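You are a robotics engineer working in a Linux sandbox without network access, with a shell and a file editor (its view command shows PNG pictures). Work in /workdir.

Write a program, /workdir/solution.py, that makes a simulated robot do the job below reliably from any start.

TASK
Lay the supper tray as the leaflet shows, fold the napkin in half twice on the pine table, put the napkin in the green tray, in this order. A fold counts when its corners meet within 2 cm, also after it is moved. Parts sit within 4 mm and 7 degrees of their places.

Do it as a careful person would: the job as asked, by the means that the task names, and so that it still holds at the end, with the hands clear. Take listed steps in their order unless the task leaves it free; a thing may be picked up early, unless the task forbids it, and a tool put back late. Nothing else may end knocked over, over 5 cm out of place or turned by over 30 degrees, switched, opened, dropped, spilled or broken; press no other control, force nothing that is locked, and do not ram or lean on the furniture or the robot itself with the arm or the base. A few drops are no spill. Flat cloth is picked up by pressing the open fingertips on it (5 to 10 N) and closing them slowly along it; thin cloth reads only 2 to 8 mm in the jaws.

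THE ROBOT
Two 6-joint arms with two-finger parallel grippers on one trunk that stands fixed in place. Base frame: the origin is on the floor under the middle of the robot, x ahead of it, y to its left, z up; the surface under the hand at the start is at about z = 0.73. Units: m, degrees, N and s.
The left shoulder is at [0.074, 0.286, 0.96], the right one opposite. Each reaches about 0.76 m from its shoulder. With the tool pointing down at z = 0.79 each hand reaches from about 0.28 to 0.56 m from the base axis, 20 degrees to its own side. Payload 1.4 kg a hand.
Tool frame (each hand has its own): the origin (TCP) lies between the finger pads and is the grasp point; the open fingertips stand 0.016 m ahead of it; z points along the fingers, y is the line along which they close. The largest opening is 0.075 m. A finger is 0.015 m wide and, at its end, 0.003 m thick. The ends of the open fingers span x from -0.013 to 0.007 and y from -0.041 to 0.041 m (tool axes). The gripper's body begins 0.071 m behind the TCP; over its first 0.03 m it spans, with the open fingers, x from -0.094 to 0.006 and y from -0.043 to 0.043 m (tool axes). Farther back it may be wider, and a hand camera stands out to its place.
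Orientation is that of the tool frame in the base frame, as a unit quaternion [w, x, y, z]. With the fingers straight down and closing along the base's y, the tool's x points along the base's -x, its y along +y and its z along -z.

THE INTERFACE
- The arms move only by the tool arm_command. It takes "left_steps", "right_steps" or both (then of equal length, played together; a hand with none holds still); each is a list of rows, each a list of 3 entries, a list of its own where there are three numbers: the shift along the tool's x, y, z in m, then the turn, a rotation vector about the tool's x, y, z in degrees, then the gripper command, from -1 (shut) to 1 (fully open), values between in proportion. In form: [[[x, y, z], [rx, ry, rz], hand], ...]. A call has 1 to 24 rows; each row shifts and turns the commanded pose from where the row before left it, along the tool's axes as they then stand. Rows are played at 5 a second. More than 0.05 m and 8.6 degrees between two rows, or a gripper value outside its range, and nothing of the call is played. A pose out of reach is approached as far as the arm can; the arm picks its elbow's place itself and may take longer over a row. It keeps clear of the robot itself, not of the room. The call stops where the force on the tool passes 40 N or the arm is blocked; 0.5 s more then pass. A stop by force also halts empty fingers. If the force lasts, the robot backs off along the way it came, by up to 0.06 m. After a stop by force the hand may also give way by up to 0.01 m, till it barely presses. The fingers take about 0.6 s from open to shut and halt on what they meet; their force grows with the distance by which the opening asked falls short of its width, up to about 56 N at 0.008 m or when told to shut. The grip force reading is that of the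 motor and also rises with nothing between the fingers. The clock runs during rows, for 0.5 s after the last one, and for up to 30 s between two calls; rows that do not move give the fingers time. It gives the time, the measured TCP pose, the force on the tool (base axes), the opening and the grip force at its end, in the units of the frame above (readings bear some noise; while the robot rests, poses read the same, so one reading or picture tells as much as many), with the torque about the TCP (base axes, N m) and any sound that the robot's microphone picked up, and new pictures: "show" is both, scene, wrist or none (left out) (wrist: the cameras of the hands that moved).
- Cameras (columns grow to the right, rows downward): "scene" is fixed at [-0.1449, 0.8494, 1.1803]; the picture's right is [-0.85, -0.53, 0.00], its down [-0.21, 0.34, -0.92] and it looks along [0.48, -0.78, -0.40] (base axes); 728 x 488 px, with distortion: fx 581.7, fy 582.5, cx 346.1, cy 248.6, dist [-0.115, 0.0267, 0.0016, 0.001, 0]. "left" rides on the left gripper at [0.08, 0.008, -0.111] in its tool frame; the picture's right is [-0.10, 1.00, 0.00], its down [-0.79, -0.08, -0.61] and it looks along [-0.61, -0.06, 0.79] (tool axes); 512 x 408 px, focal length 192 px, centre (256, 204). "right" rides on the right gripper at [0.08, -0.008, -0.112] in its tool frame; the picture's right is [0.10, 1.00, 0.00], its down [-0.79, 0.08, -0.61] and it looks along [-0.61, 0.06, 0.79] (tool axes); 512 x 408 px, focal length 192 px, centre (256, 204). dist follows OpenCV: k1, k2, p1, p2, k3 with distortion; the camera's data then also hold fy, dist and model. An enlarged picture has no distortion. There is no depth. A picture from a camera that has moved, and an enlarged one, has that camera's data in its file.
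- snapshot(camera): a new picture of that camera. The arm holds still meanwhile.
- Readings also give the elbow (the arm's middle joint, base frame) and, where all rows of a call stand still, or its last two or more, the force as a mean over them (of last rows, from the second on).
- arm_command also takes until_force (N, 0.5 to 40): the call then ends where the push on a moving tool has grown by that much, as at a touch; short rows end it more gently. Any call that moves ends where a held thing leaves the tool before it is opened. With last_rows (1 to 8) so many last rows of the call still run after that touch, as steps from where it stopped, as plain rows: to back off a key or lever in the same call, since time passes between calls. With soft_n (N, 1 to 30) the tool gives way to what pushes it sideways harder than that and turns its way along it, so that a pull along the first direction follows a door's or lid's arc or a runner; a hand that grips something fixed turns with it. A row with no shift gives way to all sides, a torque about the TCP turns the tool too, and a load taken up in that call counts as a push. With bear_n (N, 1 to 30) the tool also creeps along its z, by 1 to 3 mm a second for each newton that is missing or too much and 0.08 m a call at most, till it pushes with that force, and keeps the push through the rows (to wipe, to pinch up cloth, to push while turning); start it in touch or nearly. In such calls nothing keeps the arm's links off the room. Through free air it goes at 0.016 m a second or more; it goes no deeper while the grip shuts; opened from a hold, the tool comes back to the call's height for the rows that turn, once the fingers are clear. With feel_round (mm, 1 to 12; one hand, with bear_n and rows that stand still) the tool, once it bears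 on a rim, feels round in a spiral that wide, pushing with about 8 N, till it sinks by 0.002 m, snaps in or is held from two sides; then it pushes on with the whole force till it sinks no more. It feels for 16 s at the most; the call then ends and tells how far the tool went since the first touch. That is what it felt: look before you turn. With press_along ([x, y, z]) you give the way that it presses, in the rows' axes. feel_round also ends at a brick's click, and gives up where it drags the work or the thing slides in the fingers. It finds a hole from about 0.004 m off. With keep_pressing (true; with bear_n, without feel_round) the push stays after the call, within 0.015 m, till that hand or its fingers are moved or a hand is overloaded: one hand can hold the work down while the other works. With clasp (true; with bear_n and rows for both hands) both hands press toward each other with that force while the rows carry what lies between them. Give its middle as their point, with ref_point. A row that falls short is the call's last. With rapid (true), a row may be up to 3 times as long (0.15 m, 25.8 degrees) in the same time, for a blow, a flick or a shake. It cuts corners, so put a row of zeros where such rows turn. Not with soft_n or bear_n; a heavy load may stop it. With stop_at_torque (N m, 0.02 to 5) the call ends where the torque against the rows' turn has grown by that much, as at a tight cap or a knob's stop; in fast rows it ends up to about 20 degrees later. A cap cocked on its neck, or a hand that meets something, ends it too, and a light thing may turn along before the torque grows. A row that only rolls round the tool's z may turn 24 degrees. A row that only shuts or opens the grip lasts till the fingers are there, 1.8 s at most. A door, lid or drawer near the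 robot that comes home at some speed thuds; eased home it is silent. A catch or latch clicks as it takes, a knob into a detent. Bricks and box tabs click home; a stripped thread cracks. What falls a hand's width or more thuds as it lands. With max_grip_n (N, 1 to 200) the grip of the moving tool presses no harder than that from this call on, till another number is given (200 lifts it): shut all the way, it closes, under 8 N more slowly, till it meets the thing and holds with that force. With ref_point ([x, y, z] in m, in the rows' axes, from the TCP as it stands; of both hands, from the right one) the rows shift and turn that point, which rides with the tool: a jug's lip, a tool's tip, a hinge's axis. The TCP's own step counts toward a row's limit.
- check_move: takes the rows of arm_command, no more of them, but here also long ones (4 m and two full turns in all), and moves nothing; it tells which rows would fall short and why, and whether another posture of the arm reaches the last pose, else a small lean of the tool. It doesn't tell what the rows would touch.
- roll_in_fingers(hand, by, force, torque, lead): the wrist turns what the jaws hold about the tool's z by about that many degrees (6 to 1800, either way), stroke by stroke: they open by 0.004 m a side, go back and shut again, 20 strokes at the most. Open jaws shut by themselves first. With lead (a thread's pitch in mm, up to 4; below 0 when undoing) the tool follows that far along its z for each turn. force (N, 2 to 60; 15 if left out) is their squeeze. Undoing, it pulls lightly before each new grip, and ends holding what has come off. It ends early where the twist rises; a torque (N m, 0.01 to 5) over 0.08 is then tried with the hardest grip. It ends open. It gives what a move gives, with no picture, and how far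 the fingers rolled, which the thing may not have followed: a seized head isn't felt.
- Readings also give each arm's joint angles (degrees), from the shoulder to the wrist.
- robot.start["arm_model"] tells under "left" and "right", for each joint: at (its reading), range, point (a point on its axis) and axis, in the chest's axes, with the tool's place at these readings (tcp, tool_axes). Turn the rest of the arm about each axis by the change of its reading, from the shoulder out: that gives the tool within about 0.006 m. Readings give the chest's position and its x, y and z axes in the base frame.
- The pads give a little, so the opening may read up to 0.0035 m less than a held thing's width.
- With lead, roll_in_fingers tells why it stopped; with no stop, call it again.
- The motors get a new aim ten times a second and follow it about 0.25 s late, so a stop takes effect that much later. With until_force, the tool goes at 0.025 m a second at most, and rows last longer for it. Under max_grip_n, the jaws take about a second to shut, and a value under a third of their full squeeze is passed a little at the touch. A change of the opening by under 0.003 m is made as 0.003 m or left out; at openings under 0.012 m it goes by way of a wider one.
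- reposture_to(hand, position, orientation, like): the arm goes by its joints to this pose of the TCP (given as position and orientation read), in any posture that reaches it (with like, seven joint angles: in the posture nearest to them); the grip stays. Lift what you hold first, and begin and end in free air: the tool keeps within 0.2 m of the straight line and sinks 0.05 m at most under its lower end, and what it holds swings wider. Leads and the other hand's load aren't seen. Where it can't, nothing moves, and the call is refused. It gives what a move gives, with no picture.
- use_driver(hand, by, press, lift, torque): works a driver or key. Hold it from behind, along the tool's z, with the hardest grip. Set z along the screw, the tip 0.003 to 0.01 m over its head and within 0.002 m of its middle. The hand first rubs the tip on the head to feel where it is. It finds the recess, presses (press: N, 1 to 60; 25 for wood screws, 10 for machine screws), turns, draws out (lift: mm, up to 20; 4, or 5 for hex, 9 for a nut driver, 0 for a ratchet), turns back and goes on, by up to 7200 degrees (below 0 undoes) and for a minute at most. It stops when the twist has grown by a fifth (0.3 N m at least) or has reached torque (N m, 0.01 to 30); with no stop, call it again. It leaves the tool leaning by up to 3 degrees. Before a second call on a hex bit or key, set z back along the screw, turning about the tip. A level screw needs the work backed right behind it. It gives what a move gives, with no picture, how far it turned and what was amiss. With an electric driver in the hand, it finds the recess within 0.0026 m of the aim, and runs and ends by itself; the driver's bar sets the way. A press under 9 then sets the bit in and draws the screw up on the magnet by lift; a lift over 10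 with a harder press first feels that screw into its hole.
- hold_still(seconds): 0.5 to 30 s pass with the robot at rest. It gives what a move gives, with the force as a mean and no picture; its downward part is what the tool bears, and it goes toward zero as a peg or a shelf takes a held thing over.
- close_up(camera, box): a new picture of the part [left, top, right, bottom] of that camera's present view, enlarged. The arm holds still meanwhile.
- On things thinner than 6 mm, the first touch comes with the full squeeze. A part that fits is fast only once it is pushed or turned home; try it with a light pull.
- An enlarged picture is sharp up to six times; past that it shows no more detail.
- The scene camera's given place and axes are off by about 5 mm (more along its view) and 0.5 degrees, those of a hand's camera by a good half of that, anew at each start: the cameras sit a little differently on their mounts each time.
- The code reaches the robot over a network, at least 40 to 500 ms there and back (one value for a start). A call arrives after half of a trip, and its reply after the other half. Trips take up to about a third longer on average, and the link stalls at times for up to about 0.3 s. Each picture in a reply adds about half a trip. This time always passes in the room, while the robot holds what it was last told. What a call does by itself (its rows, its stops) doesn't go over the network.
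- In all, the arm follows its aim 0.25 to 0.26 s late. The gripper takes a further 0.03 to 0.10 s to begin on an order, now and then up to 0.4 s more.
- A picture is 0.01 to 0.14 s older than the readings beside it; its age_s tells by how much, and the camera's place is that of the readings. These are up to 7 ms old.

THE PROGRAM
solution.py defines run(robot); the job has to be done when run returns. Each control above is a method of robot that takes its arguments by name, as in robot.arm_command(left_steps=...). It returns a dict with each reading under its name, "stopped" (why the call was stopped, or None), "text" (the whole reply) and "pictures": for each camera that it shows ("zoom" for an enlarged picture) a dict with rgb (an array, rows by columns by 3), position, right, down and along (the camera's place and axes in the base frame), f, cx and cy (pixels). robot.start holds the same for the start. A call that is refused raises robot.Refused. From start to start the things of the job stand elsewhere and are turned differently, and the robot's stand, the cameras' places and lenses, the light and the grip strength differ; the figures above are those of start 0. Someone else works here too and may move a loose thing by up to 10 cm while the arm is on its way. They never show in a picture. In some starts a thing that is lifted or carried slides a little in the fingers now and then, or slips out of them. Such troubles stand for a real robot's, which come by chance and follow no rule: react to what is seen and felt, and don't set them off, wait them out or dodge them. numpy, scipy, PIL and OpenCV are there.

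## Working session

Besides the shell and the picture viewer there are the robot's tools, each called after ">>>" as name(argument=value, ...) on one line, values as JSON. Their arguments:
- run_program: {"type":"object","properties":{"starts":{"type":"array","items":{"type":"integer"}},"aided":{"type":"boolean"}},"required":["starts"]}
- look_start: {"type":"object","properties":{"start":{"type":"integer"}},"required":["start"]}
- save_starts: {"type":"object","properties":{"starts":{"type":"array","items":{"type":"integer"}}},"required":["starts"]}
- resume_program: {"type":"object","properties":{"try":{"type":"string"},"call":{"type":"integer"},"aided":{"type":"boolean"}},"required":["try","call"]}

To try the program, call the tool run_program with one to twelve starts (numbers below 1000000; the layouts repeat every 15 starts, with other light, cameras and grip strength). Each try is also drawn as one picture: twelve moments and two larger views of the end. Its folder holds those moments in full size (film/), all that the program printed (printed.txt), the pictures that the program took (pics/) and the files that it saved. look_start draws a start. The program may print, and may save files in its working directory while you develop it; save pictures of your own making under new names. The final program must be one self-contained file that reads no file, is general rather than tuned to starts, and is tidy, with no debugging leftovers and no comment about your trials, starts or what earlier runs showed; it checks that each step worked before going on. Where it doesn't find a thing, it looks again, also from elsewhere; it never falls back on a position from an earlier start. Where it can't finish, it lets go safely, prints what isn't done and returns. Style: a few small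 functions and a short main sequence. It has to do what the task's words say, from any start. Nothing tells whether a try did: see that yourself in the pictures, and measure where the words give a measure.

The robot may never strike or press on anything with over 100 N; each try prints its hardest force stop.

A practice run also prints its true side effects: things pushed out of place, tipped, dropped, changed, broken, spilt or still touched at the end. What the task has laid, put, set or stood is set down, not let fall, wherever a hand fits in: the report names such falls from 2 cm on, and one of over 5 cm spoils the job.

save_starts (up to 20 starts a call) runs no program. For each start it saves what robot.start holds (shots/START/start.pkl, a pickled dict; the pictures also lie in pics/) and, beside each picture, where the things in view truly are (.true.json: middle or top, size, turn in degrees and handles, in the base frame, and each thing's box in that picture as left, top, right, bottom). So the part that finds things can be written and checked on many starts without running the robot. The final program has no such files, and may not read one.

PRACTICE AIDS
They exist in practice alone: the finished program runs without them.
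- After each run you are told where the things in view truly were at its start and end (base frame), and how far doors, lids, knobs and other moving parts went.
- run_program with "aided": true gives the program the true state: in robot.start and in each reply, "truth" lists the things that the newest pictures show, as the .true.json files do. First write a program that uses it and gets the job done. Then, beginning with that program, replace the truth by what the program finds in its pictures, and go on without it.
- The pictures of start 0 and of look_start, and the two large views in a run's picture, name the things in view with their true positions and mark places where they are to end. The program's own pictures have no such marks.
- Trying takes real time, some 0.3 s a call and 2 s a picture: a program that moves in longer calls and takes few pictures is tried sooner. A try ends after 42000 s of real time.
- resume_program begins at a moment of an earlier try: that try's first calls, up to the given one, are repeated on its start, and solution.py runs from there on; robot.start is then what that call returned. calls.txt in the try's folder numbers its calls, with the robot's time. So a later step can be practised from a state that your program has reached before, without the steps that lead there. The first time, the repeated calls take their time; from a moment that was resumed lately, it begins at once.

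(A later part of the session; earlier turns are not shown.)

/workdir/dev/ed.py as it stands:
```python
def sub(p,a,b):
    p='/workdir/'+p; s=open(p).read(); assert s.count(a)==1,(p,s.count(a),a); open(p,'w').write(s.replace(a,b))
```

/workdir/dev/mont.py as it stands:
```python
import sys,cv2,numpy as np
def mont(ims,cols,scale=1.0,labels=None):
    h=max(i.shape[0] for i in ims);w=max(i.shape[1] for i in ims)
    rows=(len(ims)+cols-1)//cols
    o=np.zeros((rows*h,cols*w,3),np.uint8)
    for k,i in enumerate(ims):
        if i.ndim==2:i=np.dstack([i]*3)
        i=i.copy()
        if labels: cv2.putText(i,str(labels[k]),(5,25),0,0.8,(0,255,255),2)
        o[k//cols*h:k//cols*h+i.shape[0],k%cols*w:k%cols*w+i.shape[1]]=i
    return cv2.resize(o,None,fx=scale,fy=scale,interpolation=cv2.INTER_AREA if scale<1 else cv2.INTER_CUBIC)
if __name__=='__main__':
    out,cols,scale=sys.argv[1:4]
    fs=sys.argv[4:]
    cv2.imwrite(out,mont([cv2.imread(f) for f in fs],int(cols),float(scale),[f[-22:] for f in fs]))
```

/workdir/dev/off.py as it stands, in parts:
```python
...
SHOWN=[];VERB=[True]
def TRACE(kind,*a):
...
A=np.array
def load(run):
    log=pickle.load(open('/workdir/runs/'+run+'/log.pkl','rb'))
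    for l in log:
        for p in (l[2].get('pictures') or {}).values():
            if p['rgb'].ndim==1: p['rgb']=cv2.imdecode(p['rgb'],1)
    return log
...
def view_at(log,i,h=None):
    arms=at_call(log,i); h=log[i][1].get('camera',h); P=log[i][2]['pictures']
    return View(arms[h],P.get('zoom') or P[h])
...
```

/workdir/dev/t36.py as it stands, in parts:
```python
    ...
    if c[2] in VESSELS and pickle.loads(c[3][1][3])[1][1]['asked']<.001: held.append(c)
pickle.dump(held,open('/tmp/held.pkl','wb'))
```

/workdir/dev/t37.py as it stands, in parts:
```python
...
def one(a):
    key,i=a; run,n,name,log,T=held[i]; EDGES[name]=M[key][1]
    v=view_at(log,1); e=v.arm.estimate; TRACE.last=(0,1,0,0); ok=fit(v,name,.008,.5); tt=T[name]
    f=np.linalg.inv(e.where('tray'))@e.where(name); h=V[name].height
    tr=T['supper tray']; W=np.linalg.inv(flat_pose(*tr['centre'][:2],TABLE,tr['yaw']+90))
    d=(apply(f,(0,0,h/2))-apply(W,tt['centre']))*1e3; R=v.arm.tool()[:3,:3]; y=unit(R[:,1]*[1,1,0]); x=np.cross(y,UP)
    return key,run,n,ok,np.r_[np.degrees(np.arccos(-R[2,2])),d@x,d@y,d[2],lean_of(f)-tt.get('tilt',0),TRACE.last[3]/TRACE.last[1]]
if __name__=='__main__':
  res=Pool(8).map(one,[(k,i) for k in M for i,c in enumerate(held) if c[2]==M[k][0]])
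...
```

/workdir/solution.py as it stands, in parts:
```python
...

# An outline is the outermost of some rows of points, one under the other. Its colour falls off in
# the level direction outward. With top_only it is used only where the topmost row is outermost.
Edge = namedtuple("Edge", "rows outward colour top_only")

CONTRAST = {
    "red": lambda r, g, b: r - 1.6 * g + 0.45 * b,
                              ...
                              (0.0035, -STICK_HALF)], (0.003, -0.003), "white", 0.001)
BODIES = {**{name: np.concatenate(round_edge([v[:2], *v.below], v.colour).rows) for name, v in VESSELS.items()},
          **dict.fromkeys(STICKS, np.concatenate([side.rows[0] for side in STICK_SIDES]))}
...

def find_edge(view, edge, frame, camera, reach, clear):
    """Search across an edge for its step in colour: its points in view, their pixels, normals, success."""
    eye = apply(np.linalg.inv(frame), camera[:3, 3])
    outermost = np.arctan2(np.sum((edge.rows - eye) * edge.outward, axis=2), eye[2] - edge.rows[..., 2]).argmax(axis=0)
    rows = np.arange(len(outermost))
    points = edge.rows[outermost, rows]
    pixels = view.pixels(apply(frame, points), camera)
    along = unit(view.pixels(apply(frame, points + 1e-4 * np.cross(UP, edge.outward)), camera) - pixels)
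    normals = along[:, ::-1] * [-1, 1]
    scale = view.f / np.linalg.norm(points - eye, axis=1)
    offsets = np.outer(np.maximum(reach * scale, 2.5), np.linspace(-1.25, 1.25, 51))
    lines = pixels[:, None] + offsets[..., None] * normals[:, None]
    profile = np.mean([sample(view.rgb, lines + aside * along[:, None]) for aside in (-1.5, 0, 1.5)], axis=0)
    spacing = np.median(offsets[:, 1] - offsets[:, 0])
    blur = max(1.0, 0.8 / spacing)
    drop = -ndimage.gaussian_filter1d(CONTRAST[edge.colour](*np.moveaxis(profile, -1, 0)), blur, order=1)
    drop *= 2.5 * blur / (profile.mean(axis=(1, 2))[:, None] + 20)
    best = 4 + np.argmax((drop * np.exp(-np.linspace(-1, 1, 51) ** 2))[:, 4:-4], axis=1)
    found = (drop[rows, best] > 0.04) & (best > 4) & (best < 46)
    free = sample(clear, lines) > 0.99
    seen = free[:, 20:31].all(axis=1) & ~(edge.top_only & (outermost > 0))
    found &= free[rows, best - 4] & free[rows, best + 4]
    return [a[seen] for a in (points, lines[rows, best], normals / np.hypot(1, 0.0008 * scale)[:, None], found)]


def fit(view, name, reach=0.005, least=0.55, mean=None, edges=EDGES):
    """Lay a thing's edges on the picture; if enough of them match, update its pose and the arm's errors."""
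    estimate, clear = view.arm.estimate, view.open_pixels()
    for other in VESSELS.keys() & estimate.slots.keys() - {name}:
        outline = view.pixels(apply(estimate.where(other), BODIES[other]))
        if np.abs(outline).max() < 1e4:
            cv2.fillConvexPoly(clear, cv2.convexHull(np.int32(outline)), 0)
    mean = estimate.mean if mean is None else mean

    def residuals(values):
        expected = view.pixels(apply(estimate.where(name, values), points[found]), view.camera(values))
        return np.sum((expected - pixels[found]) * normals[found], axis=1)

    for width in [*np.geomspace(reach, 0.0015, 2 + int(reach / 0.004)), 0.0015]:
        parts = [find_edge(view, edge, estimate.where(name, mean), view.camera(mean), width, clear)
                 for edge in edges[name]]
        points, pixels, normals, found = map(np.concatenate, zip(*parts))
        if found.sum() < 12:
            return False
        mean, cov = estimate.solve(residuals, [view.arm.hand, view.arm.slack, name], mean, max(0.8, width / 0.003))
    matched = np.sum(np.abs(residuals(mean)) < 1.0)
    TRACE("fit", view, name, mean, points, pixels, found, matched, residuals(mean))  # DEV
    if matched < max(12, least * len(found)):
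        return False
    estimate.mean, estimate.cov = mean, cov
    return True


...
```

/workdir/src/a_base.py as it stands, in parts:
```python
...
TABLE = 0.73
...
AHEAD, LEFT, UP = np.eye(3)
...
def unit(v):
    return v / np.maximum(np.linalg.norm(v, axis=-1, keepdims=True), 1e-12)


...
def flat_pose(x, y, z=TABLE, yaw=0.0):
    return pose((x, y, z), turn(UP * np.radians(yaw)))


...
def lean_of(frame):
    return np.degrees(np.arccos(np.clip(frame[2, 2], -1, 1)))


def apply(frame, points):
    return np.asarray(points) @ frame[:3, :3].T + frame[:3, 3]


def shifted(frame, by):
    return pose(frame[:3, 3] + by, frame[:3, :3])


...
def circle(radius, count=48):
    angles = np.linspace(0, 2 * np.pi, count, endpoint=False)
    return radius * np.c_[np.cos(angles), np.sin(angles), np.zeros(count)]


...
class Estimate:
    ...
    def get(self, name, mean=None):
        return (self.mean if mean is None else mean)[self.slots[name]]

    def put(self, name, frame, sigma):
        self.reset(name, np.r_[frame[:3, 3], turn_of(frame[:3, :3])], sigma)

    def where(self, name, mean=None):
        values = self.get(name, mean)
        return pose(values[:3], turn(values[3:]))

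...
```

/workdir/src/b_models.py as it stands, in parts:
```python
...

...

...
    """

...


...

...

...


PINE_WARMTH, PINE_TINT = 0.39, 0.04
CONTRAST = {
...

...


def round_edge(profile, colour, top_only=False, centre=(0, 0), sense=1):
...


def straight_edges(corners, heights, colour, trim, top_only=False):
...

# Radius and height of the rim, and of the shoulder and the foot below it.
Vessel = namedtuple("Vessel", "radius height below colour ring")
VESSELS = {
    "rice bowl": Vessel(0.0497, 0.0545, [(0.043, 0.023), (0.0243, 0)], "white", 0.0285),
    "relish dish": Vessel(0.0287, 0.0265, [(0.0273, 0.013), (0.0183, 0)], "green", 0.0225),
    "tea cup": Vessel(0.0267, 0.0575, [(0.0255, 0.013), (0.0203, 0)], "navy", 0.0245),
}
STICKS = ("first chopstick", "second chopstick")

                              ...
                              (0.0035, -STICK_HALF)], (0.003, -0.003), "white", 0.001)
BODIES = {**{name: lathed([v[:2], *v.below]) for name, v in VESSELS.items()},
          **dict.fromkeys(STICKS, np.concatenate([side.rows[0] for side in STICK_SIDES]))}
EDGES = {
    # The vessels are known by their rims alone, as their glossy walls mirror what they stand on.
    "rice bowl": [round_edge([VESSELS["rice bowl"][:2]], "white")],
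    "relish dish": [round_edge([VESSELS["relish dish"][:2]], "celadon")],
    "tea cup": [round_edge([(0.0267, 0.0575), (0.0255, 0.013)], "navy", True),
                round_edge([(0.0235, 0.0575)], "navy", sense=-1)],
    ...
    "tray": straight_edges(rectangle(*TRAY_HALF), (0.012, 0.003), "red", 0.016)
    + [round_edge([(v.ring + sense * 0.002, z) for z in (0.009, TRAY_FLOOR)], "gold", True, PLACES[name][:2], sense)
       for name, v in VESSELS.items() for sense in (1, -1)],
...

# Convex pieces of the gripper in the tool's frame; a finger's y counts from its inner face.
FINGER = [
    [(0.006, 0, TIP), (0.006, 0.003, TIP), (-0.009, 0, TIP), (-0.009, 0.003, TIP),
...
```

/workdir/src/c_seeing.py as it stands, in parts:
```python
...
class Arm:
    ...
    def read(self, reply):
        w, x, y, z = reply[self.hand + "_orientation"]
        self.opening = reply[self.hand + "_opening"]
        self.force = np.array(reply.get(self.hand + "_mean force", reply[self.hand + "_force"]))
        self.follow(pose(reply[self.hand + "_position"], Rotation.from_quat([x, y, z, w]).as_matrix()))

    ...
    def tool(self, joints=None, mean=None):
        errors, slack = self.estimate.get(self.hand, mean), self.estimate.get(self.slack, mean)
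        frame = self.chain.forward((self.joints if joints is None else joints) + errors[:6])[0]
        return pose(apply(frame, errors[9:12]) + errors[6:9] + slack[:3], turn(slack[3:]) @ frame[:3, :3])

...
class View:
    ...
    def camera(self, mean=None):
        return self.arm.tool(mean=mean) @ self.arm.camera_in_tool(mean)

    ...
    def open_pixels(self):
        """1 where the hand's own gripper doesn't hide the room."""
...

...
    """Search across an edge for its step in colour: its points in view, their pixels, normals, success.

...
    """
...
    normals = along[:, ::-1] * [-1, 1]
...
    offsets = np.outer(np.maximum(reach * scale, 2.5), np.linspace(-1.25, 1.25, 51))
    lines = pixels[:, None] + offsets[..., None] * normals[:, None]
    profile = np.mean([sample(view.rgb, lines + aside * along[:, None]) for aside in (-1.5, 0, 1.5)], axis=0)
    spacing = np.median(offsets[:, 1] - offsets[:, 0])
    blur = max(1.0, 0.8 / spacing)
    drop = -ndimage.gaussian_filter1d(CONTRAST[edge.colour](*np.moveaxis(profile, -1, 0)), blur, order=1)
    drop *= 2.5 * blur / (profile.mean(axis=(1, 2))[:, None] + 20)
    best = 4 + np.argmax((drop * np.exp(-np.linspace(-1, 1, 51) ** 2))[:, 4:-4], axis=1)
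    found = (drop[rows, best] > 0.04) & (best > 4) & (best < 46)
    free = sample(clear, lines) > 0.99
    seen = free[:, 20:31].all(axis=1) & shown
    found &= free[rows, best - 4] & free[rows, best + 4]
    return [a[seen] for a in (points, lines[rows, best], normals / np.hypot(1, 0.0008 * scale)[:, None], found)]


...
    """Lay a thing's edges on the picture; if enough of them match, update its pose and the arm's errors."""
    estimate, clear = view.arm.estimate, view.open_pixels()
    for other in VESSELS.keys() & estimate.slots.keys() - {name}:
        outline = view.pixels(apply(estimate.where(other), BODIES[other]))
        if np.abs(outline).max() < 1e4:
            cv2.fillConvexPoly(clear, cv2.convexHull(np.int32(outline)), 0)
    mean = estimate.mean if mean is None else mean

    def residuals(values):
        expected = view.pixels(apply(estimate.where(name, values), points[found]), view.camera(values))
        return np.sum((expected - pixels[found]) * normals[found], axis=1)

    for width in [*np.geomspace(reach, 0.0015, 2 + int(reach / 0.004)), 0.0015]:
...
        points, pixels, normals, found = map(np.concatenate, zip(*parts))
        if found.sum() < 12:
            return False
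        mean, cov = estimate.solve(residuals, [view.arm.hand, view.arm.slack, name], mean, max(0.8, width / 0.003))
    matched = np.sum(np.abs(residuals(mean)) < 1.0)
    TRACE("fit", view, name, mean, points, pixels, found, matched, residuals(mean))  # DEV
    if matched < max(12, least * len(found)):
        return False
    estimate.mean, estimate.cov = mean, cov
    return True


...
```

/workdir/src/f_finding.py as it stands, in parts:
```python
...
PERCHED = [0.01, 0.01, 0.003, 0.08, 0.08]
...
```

```bash
cd /workdir/dev; python3 - <<'E'
from ed import sub
sub('src/c_seeing.py','''def find_edge(view, edge, frame, camera, reach, clear):
    """Search across an edge for its step in colour: its points in view, their pixels, normals, success."""
    eye = apply(np.linalg.inv(frame), camera[:3, 3])
    outermost = np.arctan2(np.sum((edge.rows - eye) * edge.outward, axis=2), eye[2] - edge.rows[..., 2]).argmax(axis=0)
    rows = np.arange(len(outermost))
    points = edge.rows[outermost, rows]
    pixels = view.pixels(apply(frame, points), camera)
    along = unit(view.pixels(apply(frame, points + 1e-4 * np.cross(UP, edge.outward)), camera) - pixels)
    normals = along[:, ::-1] * [-1, 1]
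    scale = view.f / np.linalg.norm(points - eye, axis=1)
''','''def find_edge(view, edge, camera, reach, clear):
    """Search across an edge for its step in colour: its points in view, their pixels, normals, success.

    The camera's pose is given in the frame of the thing.
    """
    points, directions, shown = edge.seen_from(camera)
    pixels, rows = view.pixels(points, camera), np.arange(len(points))
    along = unit(view.pixels(points + 1e-4 * directions, camera) - pixels)
    normals = along[:, ::-1] * [-1, 1]
    scale = view.f / np.linalg.norm(points - camera[:3, 3], axis=1)
''')
sub('src/c_seeing.py',"& ~(edge.top_only & (outermost > 0))","& shown")
sub('src/c_seeing.py','''        parts = [find_edge(view, edge, estimate.where(name, mean), view.camera(mean), width, clear)
                 for edge in EDGES[name]]
''','''        camera = np.linalg.inv(estimate.where(name, mean)) @ view.camera(mean)
        parts = [find_edge(view, edge, camera, width, clear) for edge in edges or EDGES[name]]
''')
sub('src/c_seeing.py',"def fit(view, name, reach=0.005, least=0.55, mean=None):","def fit(view, name, reach=0.005, least=0.55, mean=None, edges=None):")
sub('src/b_models.py','''# An outline is the outermost of some rows of points, one under the other. Its colour falls off in
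# the level direction outward. With top_only it is used only where the topmost row is outermost.
Edge = namedtuple("Edge", "rows outward colour top_only")

''','''class Edge(namedtuple("Edge", "rows outward colour top_only")):
    """The outermost of some rows of points, one under the other; its colour falls off outward.

    With top_only it counts only where the topmost row is outermost.
    """

    def seen_from(self, camera):
        rays = self.rows - camera[:3, 3]
        outermost = np.arctan2(np.sum(rays * self.outward, axis=2), -rays[..., 2]).argmax(axis=0)
        points = self.rows[outermost, np.arange(len(outermost))]
        return points, np.cross(UP, self.outward), ~(self.top_only & (outermost > 0))


class Silhouette(namedtuple("Silhouette", "body cover colour")):
    """The outline of a convex body, where another one does not cover it."""

    def seen_from(self, camera):
        def flat(points):
            local = apply(np.linalg.inv(camera), points)
            return np.float32(1000 * local[:, :2] / local[:, 2:])

        corners = self.body[cv2.convexHull(flat(self.body), clockwise=True, returnPoints=False).ravel()]
        points = np.concatenate([np.linspace(a, b, 1 + int(np.linalg.norm(b - a) / 0.004), endpoint=False)
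                                 for a, b in zip(corners, np.roll(corners, -1, axis=0))])
        ways, cover = np.roll(points, -1, axis=0) - points, cv2.convexHull(flat(self.cover))
        shown = [cv2.pointPolygonTest(cover, point.tolist(), True) < -5 for point in flat(points + ways / 2)]
        return points + ways / 2, unit(ways), np.array(shown)


''')
sub('src/b_models.py','''def round_edge(profile, colour, top_only=False, centre=(0, 0), sense=1):
    rows = np.array([circle(radius) + [*centre, z] for radius, z in profile])
    return Edge(rows, sense * circle(1.0), colour, top_only)
''','''def lathed(profile):
    return np.concatenate([circle(radius) + z * UP for radius, z in profile])


def round_edge(profile, colour, top_only=False, centre=(0, 0), sense=1):
    return Edge(lathed(profile).reshape(len(profile), -1, 3) + (*centre, 0), sense * circle(1.0), colour, top_only)
''')
sub('src/b_models.py',"np.concatenate(round_edge([v[:2], *v.below], v.colour).rows)","lathed([v[:2], *v.below])")
E
cat > t38.py <<'E'
from off import *
import off
from multiprocessing import Pool
VERB[0]=False
held=pickle.load(open('/tmp/held.pkl','rb'))
V=VESSELS
def sil(body,foot,col): 
    b,f=lathed(A(body)/1e3),lathed(A(foot)/1e3); return [Silhouette(b,f,col),Silhouette(f,b,col)]
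exec(open('/tmp/M.py').read())
got=[]
T0=off.TRACE
def TR(kind,*a):
    T0(kind,*a)
    if kind=='fit': got.append(a)
off.TRACE=TR
def one(a):
    key,i=a; run,n,name,log,T=held[i]
    v=view_at(log,1); e=v.arm.estimate; got.clear(); SHOWN.clear()
    e.put(name,e.where(name),PRIOR)
    ok=fit(v,name,REACH,.5,edges=M[key][1]); tt=T[name]
    f=np.linalg.inv(e.where('tray'))@e.where(name); h=V[name].height
    tr=T['supper tray']; W=np.linalg.inv(flat_pose(*tr['centre'][:2],TABLE,tr['yaw']+90))
    d=(apply(f,(0,0,h/2))-apply(W,tt['centre']))*1e3; R=v.arm.tool()[:3,:3]; y=unit(R[:,1]*[1,1,0]); x=np.cross(y,UP)
    m=got[0][6]/len(got[0][5]) if got else 0
    im=SHOWN[0] if SHOWN else np.zeros((9,9,3),'u1'); s=min(560/im.shape[1],460/im.shape[0])
    return key,run,n,ok,np.r_[np.degrees(np.arccos(-R[2,2])),d@x,d@y,d[2],lean_of(f)-tt.get('tilt',0),m],cv2.resize(im,None,fx=s,fy=s,interpolation=cv2.INTER_AREA),(got and (v.f,v.centre,np.linalg.inv(e.where(name))@v.camera(),got[0][4][got[0][5]]))
if __name__=='__main__':
  res=Pool(2).map(one,[(k,i) for k in M for i,c in enumerate(held) if c[2]==M[k][0]])
  pickle.dump(res,open('/tmp/res.pkl','wb'))
  for k in M:
    for lo,hi in((0,15),(15,27),(27,60)):
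        r=A([x[4] for x in res if x[0]==k and x[3] and lo<=x[4][0]<hi]); bad=sum(1 for x in res if x[0]==k and not x[3] and lo<=x[4][0]<hi)
        if len(r): print(k,lo,'n',len(r),'bad',bad,'med',np.median(r,0)[1:].round(2),'sd',np.std(r,0)[1:].round(2),'max',np.abs(r).max(0)[1:5].round(1))
        elif bad: print(k,lo,'bad',bad)
  want=[w.replace('_','_start') for w in sys.argv[1:]]; S=[x for x in res if '%s:%d'%x[1:3] in want]
  if S: cv2.imwrite('m1.jpg',mont([x[5] for x in S],3,1,['%s:%d %s'%(x[1][-2:],x[2],x[4][1:5].round(1)) for x in S]))
E
cat > /tmp/M.py <<'E'
PRIOR=PERCHED+[1e-4]; REACH=.008
M={'dish':('relish dish',sil([(26.5,26.5),(28.7,25.5),(27.3,13),(18.3,6)],[(18.3,6),(18.3,0)],'green')),
'cup':('tea cup',sil([(26.7,57.5),(26.3,20),(25.5,14),(20.3,6)],[(20.3,6),(20.3,0)],'navy')),
'bowl':('rice bowl',sil([(49.7,54.5),(43,23),(24.3,6)],[(24.3,6),(24.3,0)],'white'))}
E
OMP_NUM_THREADS=1 python3 t38.py 027_30:88 027_39:58 027_35:91 027_31:61 027_37:74 027_43:59 027_37:104 027_38:89 027_35:31
```

```text
dish 0 n 56 bad 0 med [ 0.99  0.24 -2.12  0.51  0.97] sd [1.14 0.67 1.29 2.28 0.07] max [2.4 2.9 3.4 8.3]
dish 15 n 10 bad 0 med [ 0.13  0.1  -1.49  0.16  1.  ] sd [0.87 0.33 0.95 0.78 0.01] max [1.4 0.6 3.3 1.6]
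dish 27 n 10 bad 0 med [ 3.55  0.11 -3.32  0.32  0.87] sd [3.09 0.9  1.88 2.88 0.1 ] max [9.3 2.4 6.  9.1]
cup 0 n 20 bad 0 med [ 1.   -0.07 -1.93  0.95  0.97] sd [0.55 0.46 0.49 0.48 0.03] max [2.1 1.3 2.8 1.5]
cup 15 n 4 bad 0 med [ 0.84  0.08 -1.91  0.99  1.  ] sd [0.72 0.2  0.43 0.68 0.09] max [2.1 0.5 2.6 1.9]
cup 27 n 7 bad 0 med [ 7.59  0.14 -7.14  4.13  0.87] sd [4.23 0.29 3.07 3.38 0.09] max [13.   0.9 11.3 10.2]
bowl 0 n 76 bad 0 med [-0.31 -0.24 -1.63 -0.13  0.96] sd [1.   0.53 1.4  2.2  0.07] max [ 5.3  2.3  7.3 13.8]
```

View /workdir/dev/m1.jpg

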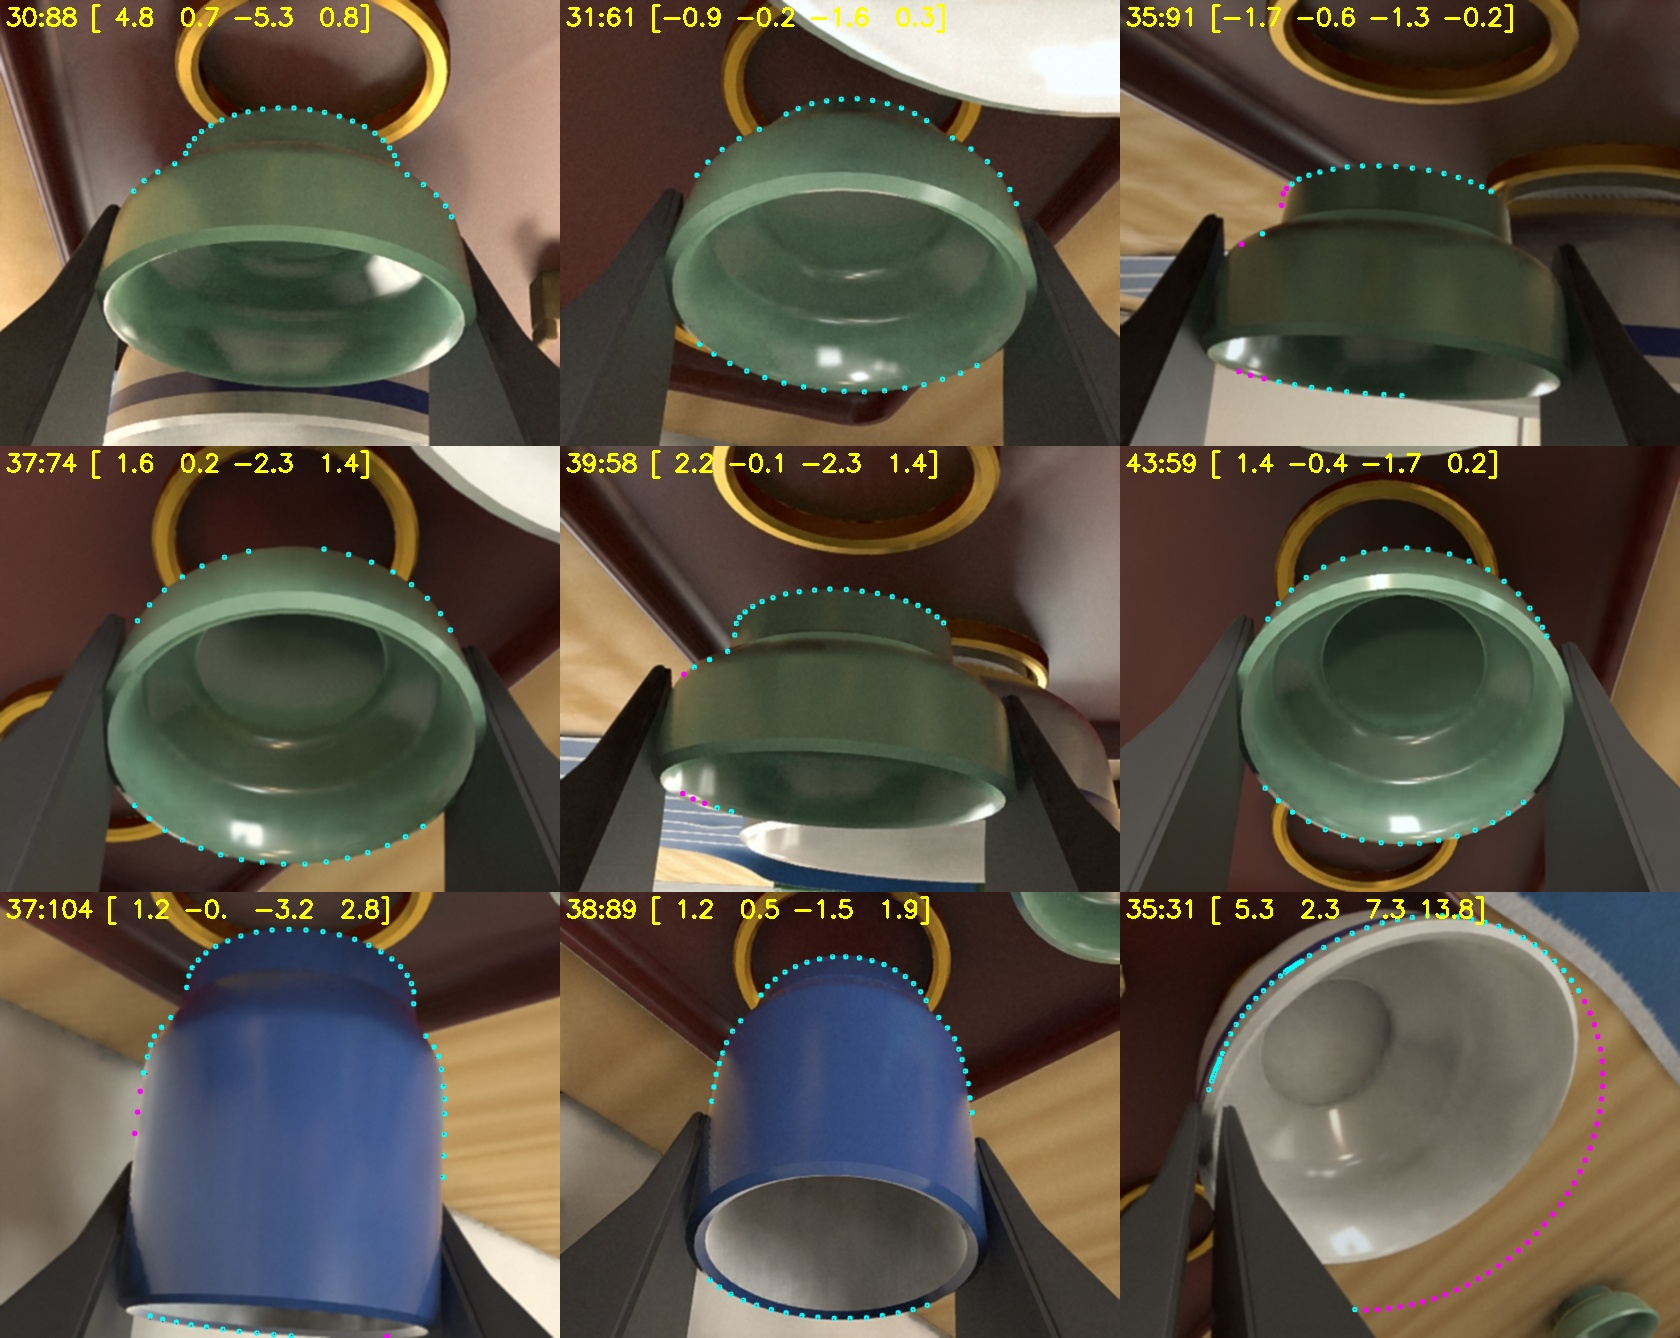

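```bash
cd /workdir/dev; python3 - <<'E'
from ed import sub
sub('src/c_seeing.py','''def fit(view, name, reach=0.005, least=0.55, mean=None, edges=None):
    """Lay a thing's edges on the picture; if enough of them match, update its pose and the arm's errors."""
    estimate, clear = view.arm.estimate, view.open_pixels()
    for other in VESSELS.keys() & estimate.slots.keys() - {name}:
        outline = view.pixels(apply(estimate.where(other), BODIES[other]))
        if np.abs(outline).max() < 1e4:
            cv2.fillConvexPoly(clear, cv2.convexHull(np.int32(outline)), 0)
''','''def unhidden(view, name):
    """1 where neither the gripper nor a vessel hides this thing."""
    estimate, clear = view.arm.estimate, view.open_pixels()

    def distance(thing):
        return np.linalg.norm(estimate.get(thing)[:2] - view.camera()[:2, 3])

    for other in VESSELS.keys() & estimate.slots.keys() - {name}:
        outline = view.pixels(apply(estimate.where(other), BODIES[other]))
        if np.abs(outline).max() < 1e4 and (name not in VESSELS or distance(other) < distance(name) + 0.03):
            cv2.fillConvexPoly(clear, cv2.convexHull(np.int32(outline)), 0)
    return clear


def fit(view, name, reach=0.005, least=0.55, mean=None, edges=None):
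    """Lay a thing's edges on the picture; if enough of them match, update its pose and the arm's errors."""
    estimate, clear = view.arm.estimate, unhidden(view, name)
''')
E
sed -i 's/REACH=.008/REACH=.014/' /tmp/M.py; OMP_NUM_THREADS=1 python3 t38.py; sed -i 's/^PRIOR=PERCHED/PRIOR=[.003,.003,.003,.04,.04]/' /tmp/M.py;  OMP_NUM_THREADS=1 python3 t38.py; python3 - <<'E'
import pickle,numpy as np,cv2
from mont import mont
res=pickle.load(open('/tmp/res.pkl','rb'))
S=sorted(res,key=lambda x:-np.hypot(x[4][1],x[4][2])-.4*abs(x[4][4]))[:12]
cv2.imwrite('m1.jpg',mont([x[5] for x in S],4,.75,['%s:%d %s'%(x[1][-2:],x[2],x[4][1:6].round(1).tolist()) for x in S]))
E
```

```text
dish 0 n 55 bad 1 med [ 0.7   0.11 -1.89  1.43  0.97] sd [2.2  0.88 1.89 2.54 0.15] max [7.1 2.9 5.8 8.4]
dish 15 n 10 bad 0 med [ 0.09  0.06 -1.44  0.18  1.  ] sd [0.9  0.33 0.96 0.73 0.01] max [1.4 0.6 3.3 1.5]
dish 27 n 10 bad 0 med [-0.19 -0.17 -1.23  0.8   0.9 ] sd [4.63 1.19 0.95 2.   0.1 ] max [14.6  3.8  3.9  5.4]
cup 0 n 20 bad 0 med [ 0.96 -0.07 -1.87  0.9   0.96] sd [2.38 0.58 1.45 0.51 0.07] max [9.5 1.8 4.4 1.5]
cup 15 n 4 bad 0 med [ 0.33 -0.01 -1.59  1.42  0.97] sd [4.4  1.61 2.21 1.69 0.14] max [9.5 3.5 3.3 4.5]
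cup 27 n 7 bad 0 med [ 7.26  0.15 -6.8   2.92  0.88] sd [3.56 0.19 2.55 3.02 0.1 ] max [12.2  0.6 11.  10.1]
bowl 0 n 76 bad 0 med [-0.3  -0.29 -1.62 -0.06  0.97] sd [1.36 1.45 1.39 1.3  0.06] max [7.4 8.6 7.9 6.8]
dish 0 n 56 bad 0 med [ 0.71  0.21 -1.82 -0.11  0.97] sd [1.04 0.72 1.36 3.57 0.1 ] max [ 2.5  2.5  3.2 15.2]
dish 15 n 10 bad 0 med [-0.16  0.07 -1.37 -0.14  1.  ] sd [0.73 0.34 0.84 0.62 0.01] max [1.3 0.6 2.9 1.2]
dish 27 n 10 bad 0 med [-0.08 -0.18 -1.14  0.5   0.91] sd [3.89 0.51 1.71 3.63 0.1 ] max [11.3  1.2  6.5 11.2]
cup 0 n 19 bad 1 med [ 0.82 -0.03 -1.86  0.26  0.97] sd [0.55 0.44 0.54 0.48 0.03] max [1.9 1.3 2.7 1.1]
cup 15 n 4 bad 0 med [ 0.27  0.01 -1.59  0.13  0.98] sd [4.46 0.63 2.08 0.81 0.14] max [9.7 1.3 3.  1.2]
cup 27 n 7 bad 0 med [ 5.77  0.12 -5.65  1.63  0.78] sd [2.57 0.22 1.69 1.55 0.1 ] max [8.3 0.5 7.2 4.6]
bowl 0 n 76 bad 0 med [-0.24 -0.26 -1.68 -0.13  0.97] sd [1.23 1.29 1.27 1.05 0.07] max [6.5 7.4 7.  4.8]
```

View /workdir/dev/m1.jpg

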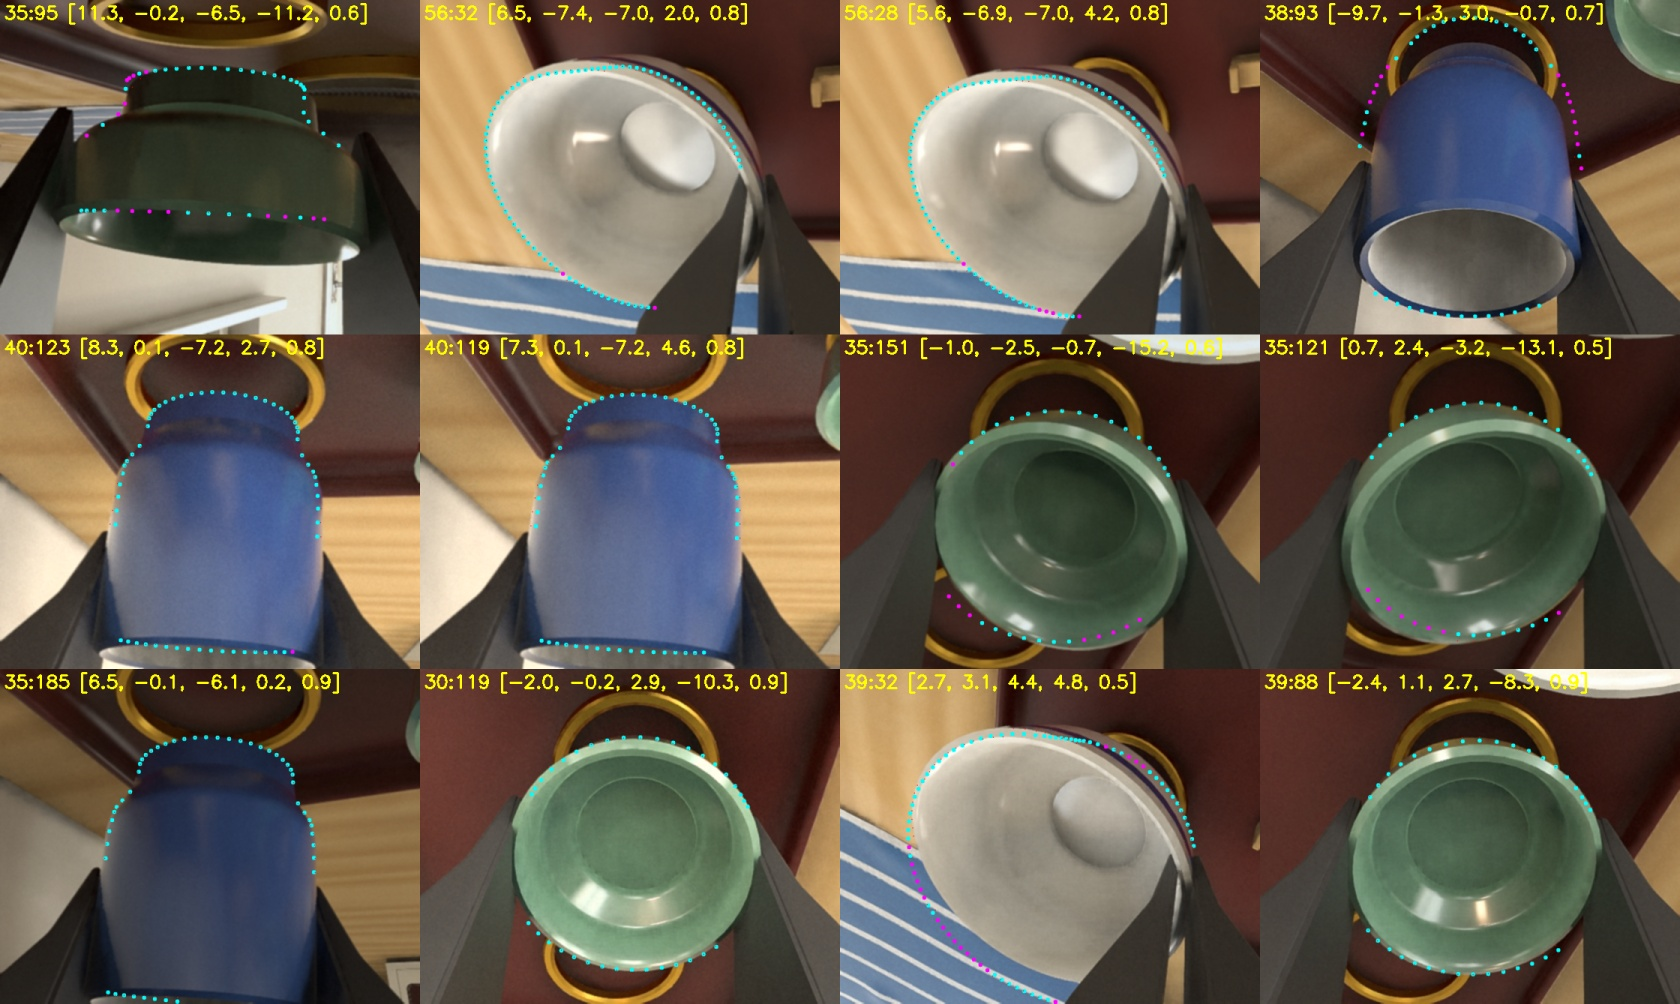

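```bash
cd /workdir/dev; python3 - <<'E'
s=open('t38.py').read()
s=s.replace('''    e.put(name,e.where(name),PRIOR)
    ok=fit(v,name,REACH,.5,edges=M[key][1]); tt=T[name]
''','''    f0=e.where(name); tt=T[name]
    for k,(reach,slid) in enumerate(TRIES):
        got.clear(); SHOWN.clear(); v.__dict__.pop('im',0)
        e.put(name,shifted(f0,-slid*UP),PRIOR)
        ok=fit(v,name,reach,LEAST,edges=M[key][1])
        if ok: break
    if k: print(key,run,n,k,ok)
''')
open('t38.py','w').write(s)
E
cat > /tmp/M.py <<'E'
PRIOR=[.003,.003,.003,.03,.03,1e-4]; TRIES=[(.004,0),(.008,0),(.008,.01)]; LEAST=.82
M={'dish':('relish dish',sil([(26.5,26.5),(28.7,25.5),(27.3,13),(18.3,6)],[(18.2,6),(18.2,0)],'green')),
'cup':('tea cup',sil([(26.7,57.5),(25.5,20),(24.8,14),(20.0,6)],[(20.0,6),(20.0,0)],'navy')+EDGES['tea cup'][1:]),
'bowl':('rice bowl',sil([(49.7,54.5),(43,23),(24.3,6)],[(24.3,6),(24.3,0)],'white'))}
E
cat > worst.py <<'E'
import pickle,numpy as np,cv2
from mont import mont
res=pickle.load(open('/tmp/res.pkl','rb'))
S=sorted(res,key=lambda x:-np.hypot(x[4][1],x[4][2])-.4*abs(x[4][4])-3*(not x[3]))[:12]
cv2.imwrite('m1.jpg',mont([x[5] for x in S],4,.75,['%s:%d %s'%(x[1][-2:],x[2],x[4][1:6].round(1).tolist()) for x in S]))
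E
OMP_NUM_THREADS=1 python3 t38.py; python3 worst.py
```

```text
cup 027_start35 185 2 False
cup 027_start40 119 2 False
cup 027_start40 123 2 False
dish 012_start45 99 1 True
dish 012_start46 61 1 True
dish 027_start30 123 1 True
dish 027_start35 91 2 False
dish 027_start35 95 2 False
dish 027_start35 121 2 False
dish 027_start35 151 2 False
dish 027_start35 155 2 False
dish 027_start39 88 1 True
bowl 012_start54 32 2 False
bowl 027_start35 31 2 True
bowl 027_start35 35 2 True
dish 0 n 53 bad 3 med [ 0.71  0.22 -1.72 -0.38  0.97] sd [0.9  0.5  1.31 2.52 0.05] max [ 2.4  1.3  3.  10.7]
dish 15 n 10 bad 0 med [-0.34  0.11 -1.18 -0.21  1.  ] sd [0.8  0.35 0.89 0.57 0.01] max [1.2 0.6 3.  1. ]
dish 27 n 8 bad 2 med [-0.59 -0.11 -0.9   0.42  0.92] sd [0.86 0.52 0.48 0.59 0.04] max [1.5 1.2 1.4 1.8]
cup 0 n 20 bad 0 med [-0.45 -0.15 -0.88  0.17  0.96] sd [0.53 0.44 0.62 0.59 0.03] max [1.7 1.3 1.9 1.2]
cup 15 n 4 bad 0 med [-0.12 -0.08 -1.51 -0.11  0.96] sd [0.48 0.17 0.08 0.43 0.04] max [1.  0.3 1.6 0.6]
cup 27 n 4 bad 3 med [ 0.34  0.19 -2.06  0.51  0.89] sd [0.79 0.24 0.15 0.55 0.05] max [1.5 0.6 2.3 0.7]
bowl 0 n 75 bad 1 med [-0.26 -0.24 -1.73 -0.31  0.96] sd [0.64 0.51 0.59 0.72 0.03] max [2.3 1.2 3.4 2.1]
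```

```bash
cd /workdir/dev; python3 - <<'E'
from ed import sub
s=open('../src/b_models.py').read()
a=s.index('# Radius and height of the rim'); b=s.index('STICKS = ')
s=s[:a]+'''# The rim's radius and height, the same for points down the wall, and the radius of the foot.
Vessel = namedtuple("Vessel", "radius height wall foot colour")
VESSELS = {
    "rice bowl": Vessel(0.0497, 0.0545, [(0.0497, 0.0545), (0.043, 0.023)], 0.0243, "white"),
    "relish dish": Vessel(0.0287, 0.0265, [(0.0265, 0.0265), (0.0287, 0.0255), (0.0273, 0.013)], 0.0182, "green"),
    "tea cup": Vessel(0.0267, 0.0575, [(0.0267, 0.0575), (0.0255, 0.02), (0.0248, 0.014)], 0.0201, "navy"),
}
FOOT, RING = 0.006, 0.0043    # the height of the feet, and how far outside them the tray's gold rings run
'''+s[b:]
s=s.replace("lathed([v[:2], *v.below])","lathed([*v.wall, (v.foot, 0)])").replace("v.ring + sense","v.foot + RING + sense")
s=s.replace('''
# Convex pieces of the gripper''','''

def held_edges(name):
    """A vessel in the hand shows from the side, so all of its outline is used."""
    if name in STICKS:
        return EDGES[name]
    vessel = VESSELS[name]
    body, foot = (lathed([*part, (vessel.foot, FOOT)]) for part in (vessel.wall, [(vessel.foot, 0)]))
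    return [Silhouette(body, foot, vessel.colour), Silhouette(foot, body, vessel.colour), *EDGES[name][1:]]


# Convex pieces of the gripper''')
open('../src/b_models.py','w').write(s)
E
cat > t39.py <<'E'
from off import *
VERB[0]=False
cases=[c for c in pickle.load(open('/tmp/meas.pkl','rb')) if c[2] in STICKS]; pickle.dump(cases,open('/tmp/sticks.pkl','wb'))
for run,n,name,log,T in cases:
    v=view_at(log,1); e=v.arm.estimate
    tr=T['supper tray']; W=np.linalg.inv(flat_pose(*tr['centre'][:2],TABLE,tr['yaw']+90))
    def err():
        c=(np.linalg.inv(e.where('tray'))@e.where(name))[:3,3]
        L=e.where(name)[:3,:3]
        return min([(c-apply(W,t['centre']))@L*1e3 for t in T['sticks']],key=lambda d:abs(d[0])).round(1)
    a=err(); TRACE.last=(0,1,0,0); ok=fit(v,name,.005,.72); b=err()
    st='held' if v.arm.asked<.001 else 'tray' if e.get(name)[1]<e.get('tray')[1]+.1 else 'stand'
    if not ok or abs(b[1])>2.5 or abs(b[0])>1.5: print(run[-2:],n,name[:1],st,round(v.arm.tool()[2,3],2),a,b,ok,TRACE.last[1:4])
print(len(cases))
E
python3 t39.py
```

```text
45 148 f stand 0.93 [ 0.9  2.3 -0. ] [0.4 4.4 0. ] True (88, 88, 88)
45 156 f stand 0.79 [0.9 1.6 0.6] [1.2 2.8 0.9] True (88, 88, 88)
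45 182 s stand 0.93 [ 1.   6.6 -0. ] [0.9 4.6 0. ] True (88, 88, 88)
45 188 s stand 0.81 [0.9 4.6 0. ] [1.3 3.3 0.5] True (88, 88, 88)
45 190 s stand 0.79 [1.3 3.3 0.6] [0.5 3.4 1. ] True (88, 88, 88)
46 119 f stand 0.93 [ -1.7 -39.   -0. ] [ -1.2 -19.2   0.1] True (45, 44, 44)
46 149 f stand 0.81 [ -1.2 -19.2   0.1] [ -1.2 -19.2   0.1] False (88, 46, 46)
46 154 f stand 0.93 [-0.9 -5.2 -0. ] [-1.1  7.4  0.1] True (57, 51, 51)
46 172 f stand 0.81 [-1.1  7.4  0.1] [-1.1  7.4  0.1] False (88, 58, 58)
46 177 f stand 0.93 [-1. -5. -0.] [-1.2 10.2  0.1] True (45, 44, 44)
46 195 f stand 0.81 [-1.2 10.2  0.1] [-1.2 10.2  0.1] False (88, 55, 55)
46 219 f stand 0.79 [-0.9 -0.5  0.4] [-2.4  0.3  0.7] True (75, 75, 75)
46 228 f held 0.79 [ 0.4 -0.  -4.3] [ 0.4 -0.  -4.3] False (51, 26, 26)
46 232 f held 0.78 [ 0.2  1.3 -4.3] [ 0.2  1.3 -4.3] False (51, 21, 21)
46 245 s stand 0.93 [  1.9 -71.1  -0. ] [  1.9 -71.1  -0. ] False (46, 38, 33)
46 254 s stand 0.81 [ -0.6 -58.1   0.1] [ -0.6 -58.1   0.1] False (88, 42, 40)
46 259 s stand 0.93 [  2.6 -72.8  -0. ] [  2.6 -72.8  -0. ] False (47, 36, 33)
46 263 s stand 0.93 [  2.  -77.2  -0. ] [  2.  -77.2  -0. ] False (44, 36, 26)
46 270 s stand 0.93 [  0.3 -37.4  -0. ] [  0.3 -37.4  -0. ] False (88, 43, 42)
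54 135 f stand 0.93 [-1.3 -8.9 -0.1] [-0.7  3.  -0. ] True (53, 53, 53)
54 141 f stand 0.81 [-0.6  2.9 -0. ] [-2.2  0.7  0.1] True (88, 88, 88)
54 186 s held 0.79 [ 1.5 -1.6 -2.9] [ 1.7 -1.1 -2.8] True (50, 50, 49)
56 135 f stand 0.93 [  1.1 -19.   -0. ] [  1.7 -45.9  -0.2] True (45, 39, 39)
56 152 f stand 0.81 [  1.8 -46.3  -0.2] [  1.8 -46.3  -0.2] False (88, 40, 40)
56 208 s stand 0.93 [ 3.3 -0.3 -0. ] [2.  1.6 0.4] True (88, 88, 78)
56 217 s stand 0.81 [2.  1.6 0.4] [2.4 0.  0.7] True (88, 88, 88)
57 135 f stand 0.93 [ -0.8 -33.8  -0. ] [ -1.2 -13.    0.1] True (47, 41, 41)
57 168 f stand 0.93 [  2.4 -80.5  -0. ] [  2.  -78.3   0. ] True (39, 32, 32)
57 202 f stand 0.81 [  2.  -78.2  -0. ] [  2.  -78.2  -0. ] False (75, 16, 16)
57 207 f stand 0.93 [ 2.4 -1.2 -0. ] [ 1.8 -1.3 -0.1] True (88, 88, 87)
57 237 f stand 0.93 [  0.7 -55.8  -0. ] [  1.  -61.2  -0. ] True (41, 35, 35)
57 279 f stand 0.81 [  1.  -61.2  -0.1] [  1.  -61.2  -0.1] False (85, 39, 38)
57 314 f stand 0.93 [  0.8 -27.7  -0. ] [ 0.9 13.1  0.1] True (51, 51, 51)
68
```

```bash
cd /workdir/dev; cat show2.py; python3 show2.py 4 0.85 012_46:118 012_46:119 012_46:244 012_46:149 012_56:134 012_56:135 012_57:167 012_57:168 012_45:147 012_45:156 012_46:228 012_54:186
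```

```text
import sys,pickle,cv2
from mont import mont
# show2.py cols scale run:i,j,a-b[cam] ...
ims=[];lab=[]
for a in sys.argv[3:]:
    run,idx=a.split(':'); log=pickle.load(open('/workdir/runs/'+run.replace('_','_start')+'/log.pkl','rb'))
    for t in idx.split(','):
        cam=t[-1] if t[-1].isalpha() else ''; t=t.rstrip('lrs'); lo,hi=(t.split('-')*2)[:2]
        for i in range(int(lo),min(int(hi)+1,len(log))):
            for c,p in (log[i][2].get('pictures') or {}).items():
                c=log[i][1].get('camera',c)
                if cam and c[0]!=cam: continue
                im=p['rgb']; im=(cv2.imdecode(im,1) if im.ndim==1 else im)[...,::-1]
                f=min(512/im.shape[1],408/im.shape[0])
                if f<1: im=cv2.resize(im,None,fx=f,fy=f,interpolation=cv2.INTER_AREA)
                ims.append(im);lab.append(f'{run.split("_")[1]}:{i}{c[0]}')
cv2.imwrite('/workdir/dev/m1.jpg',mont(ims,int(sys.argv[1]),float(sys.argv[2]),lab))
```

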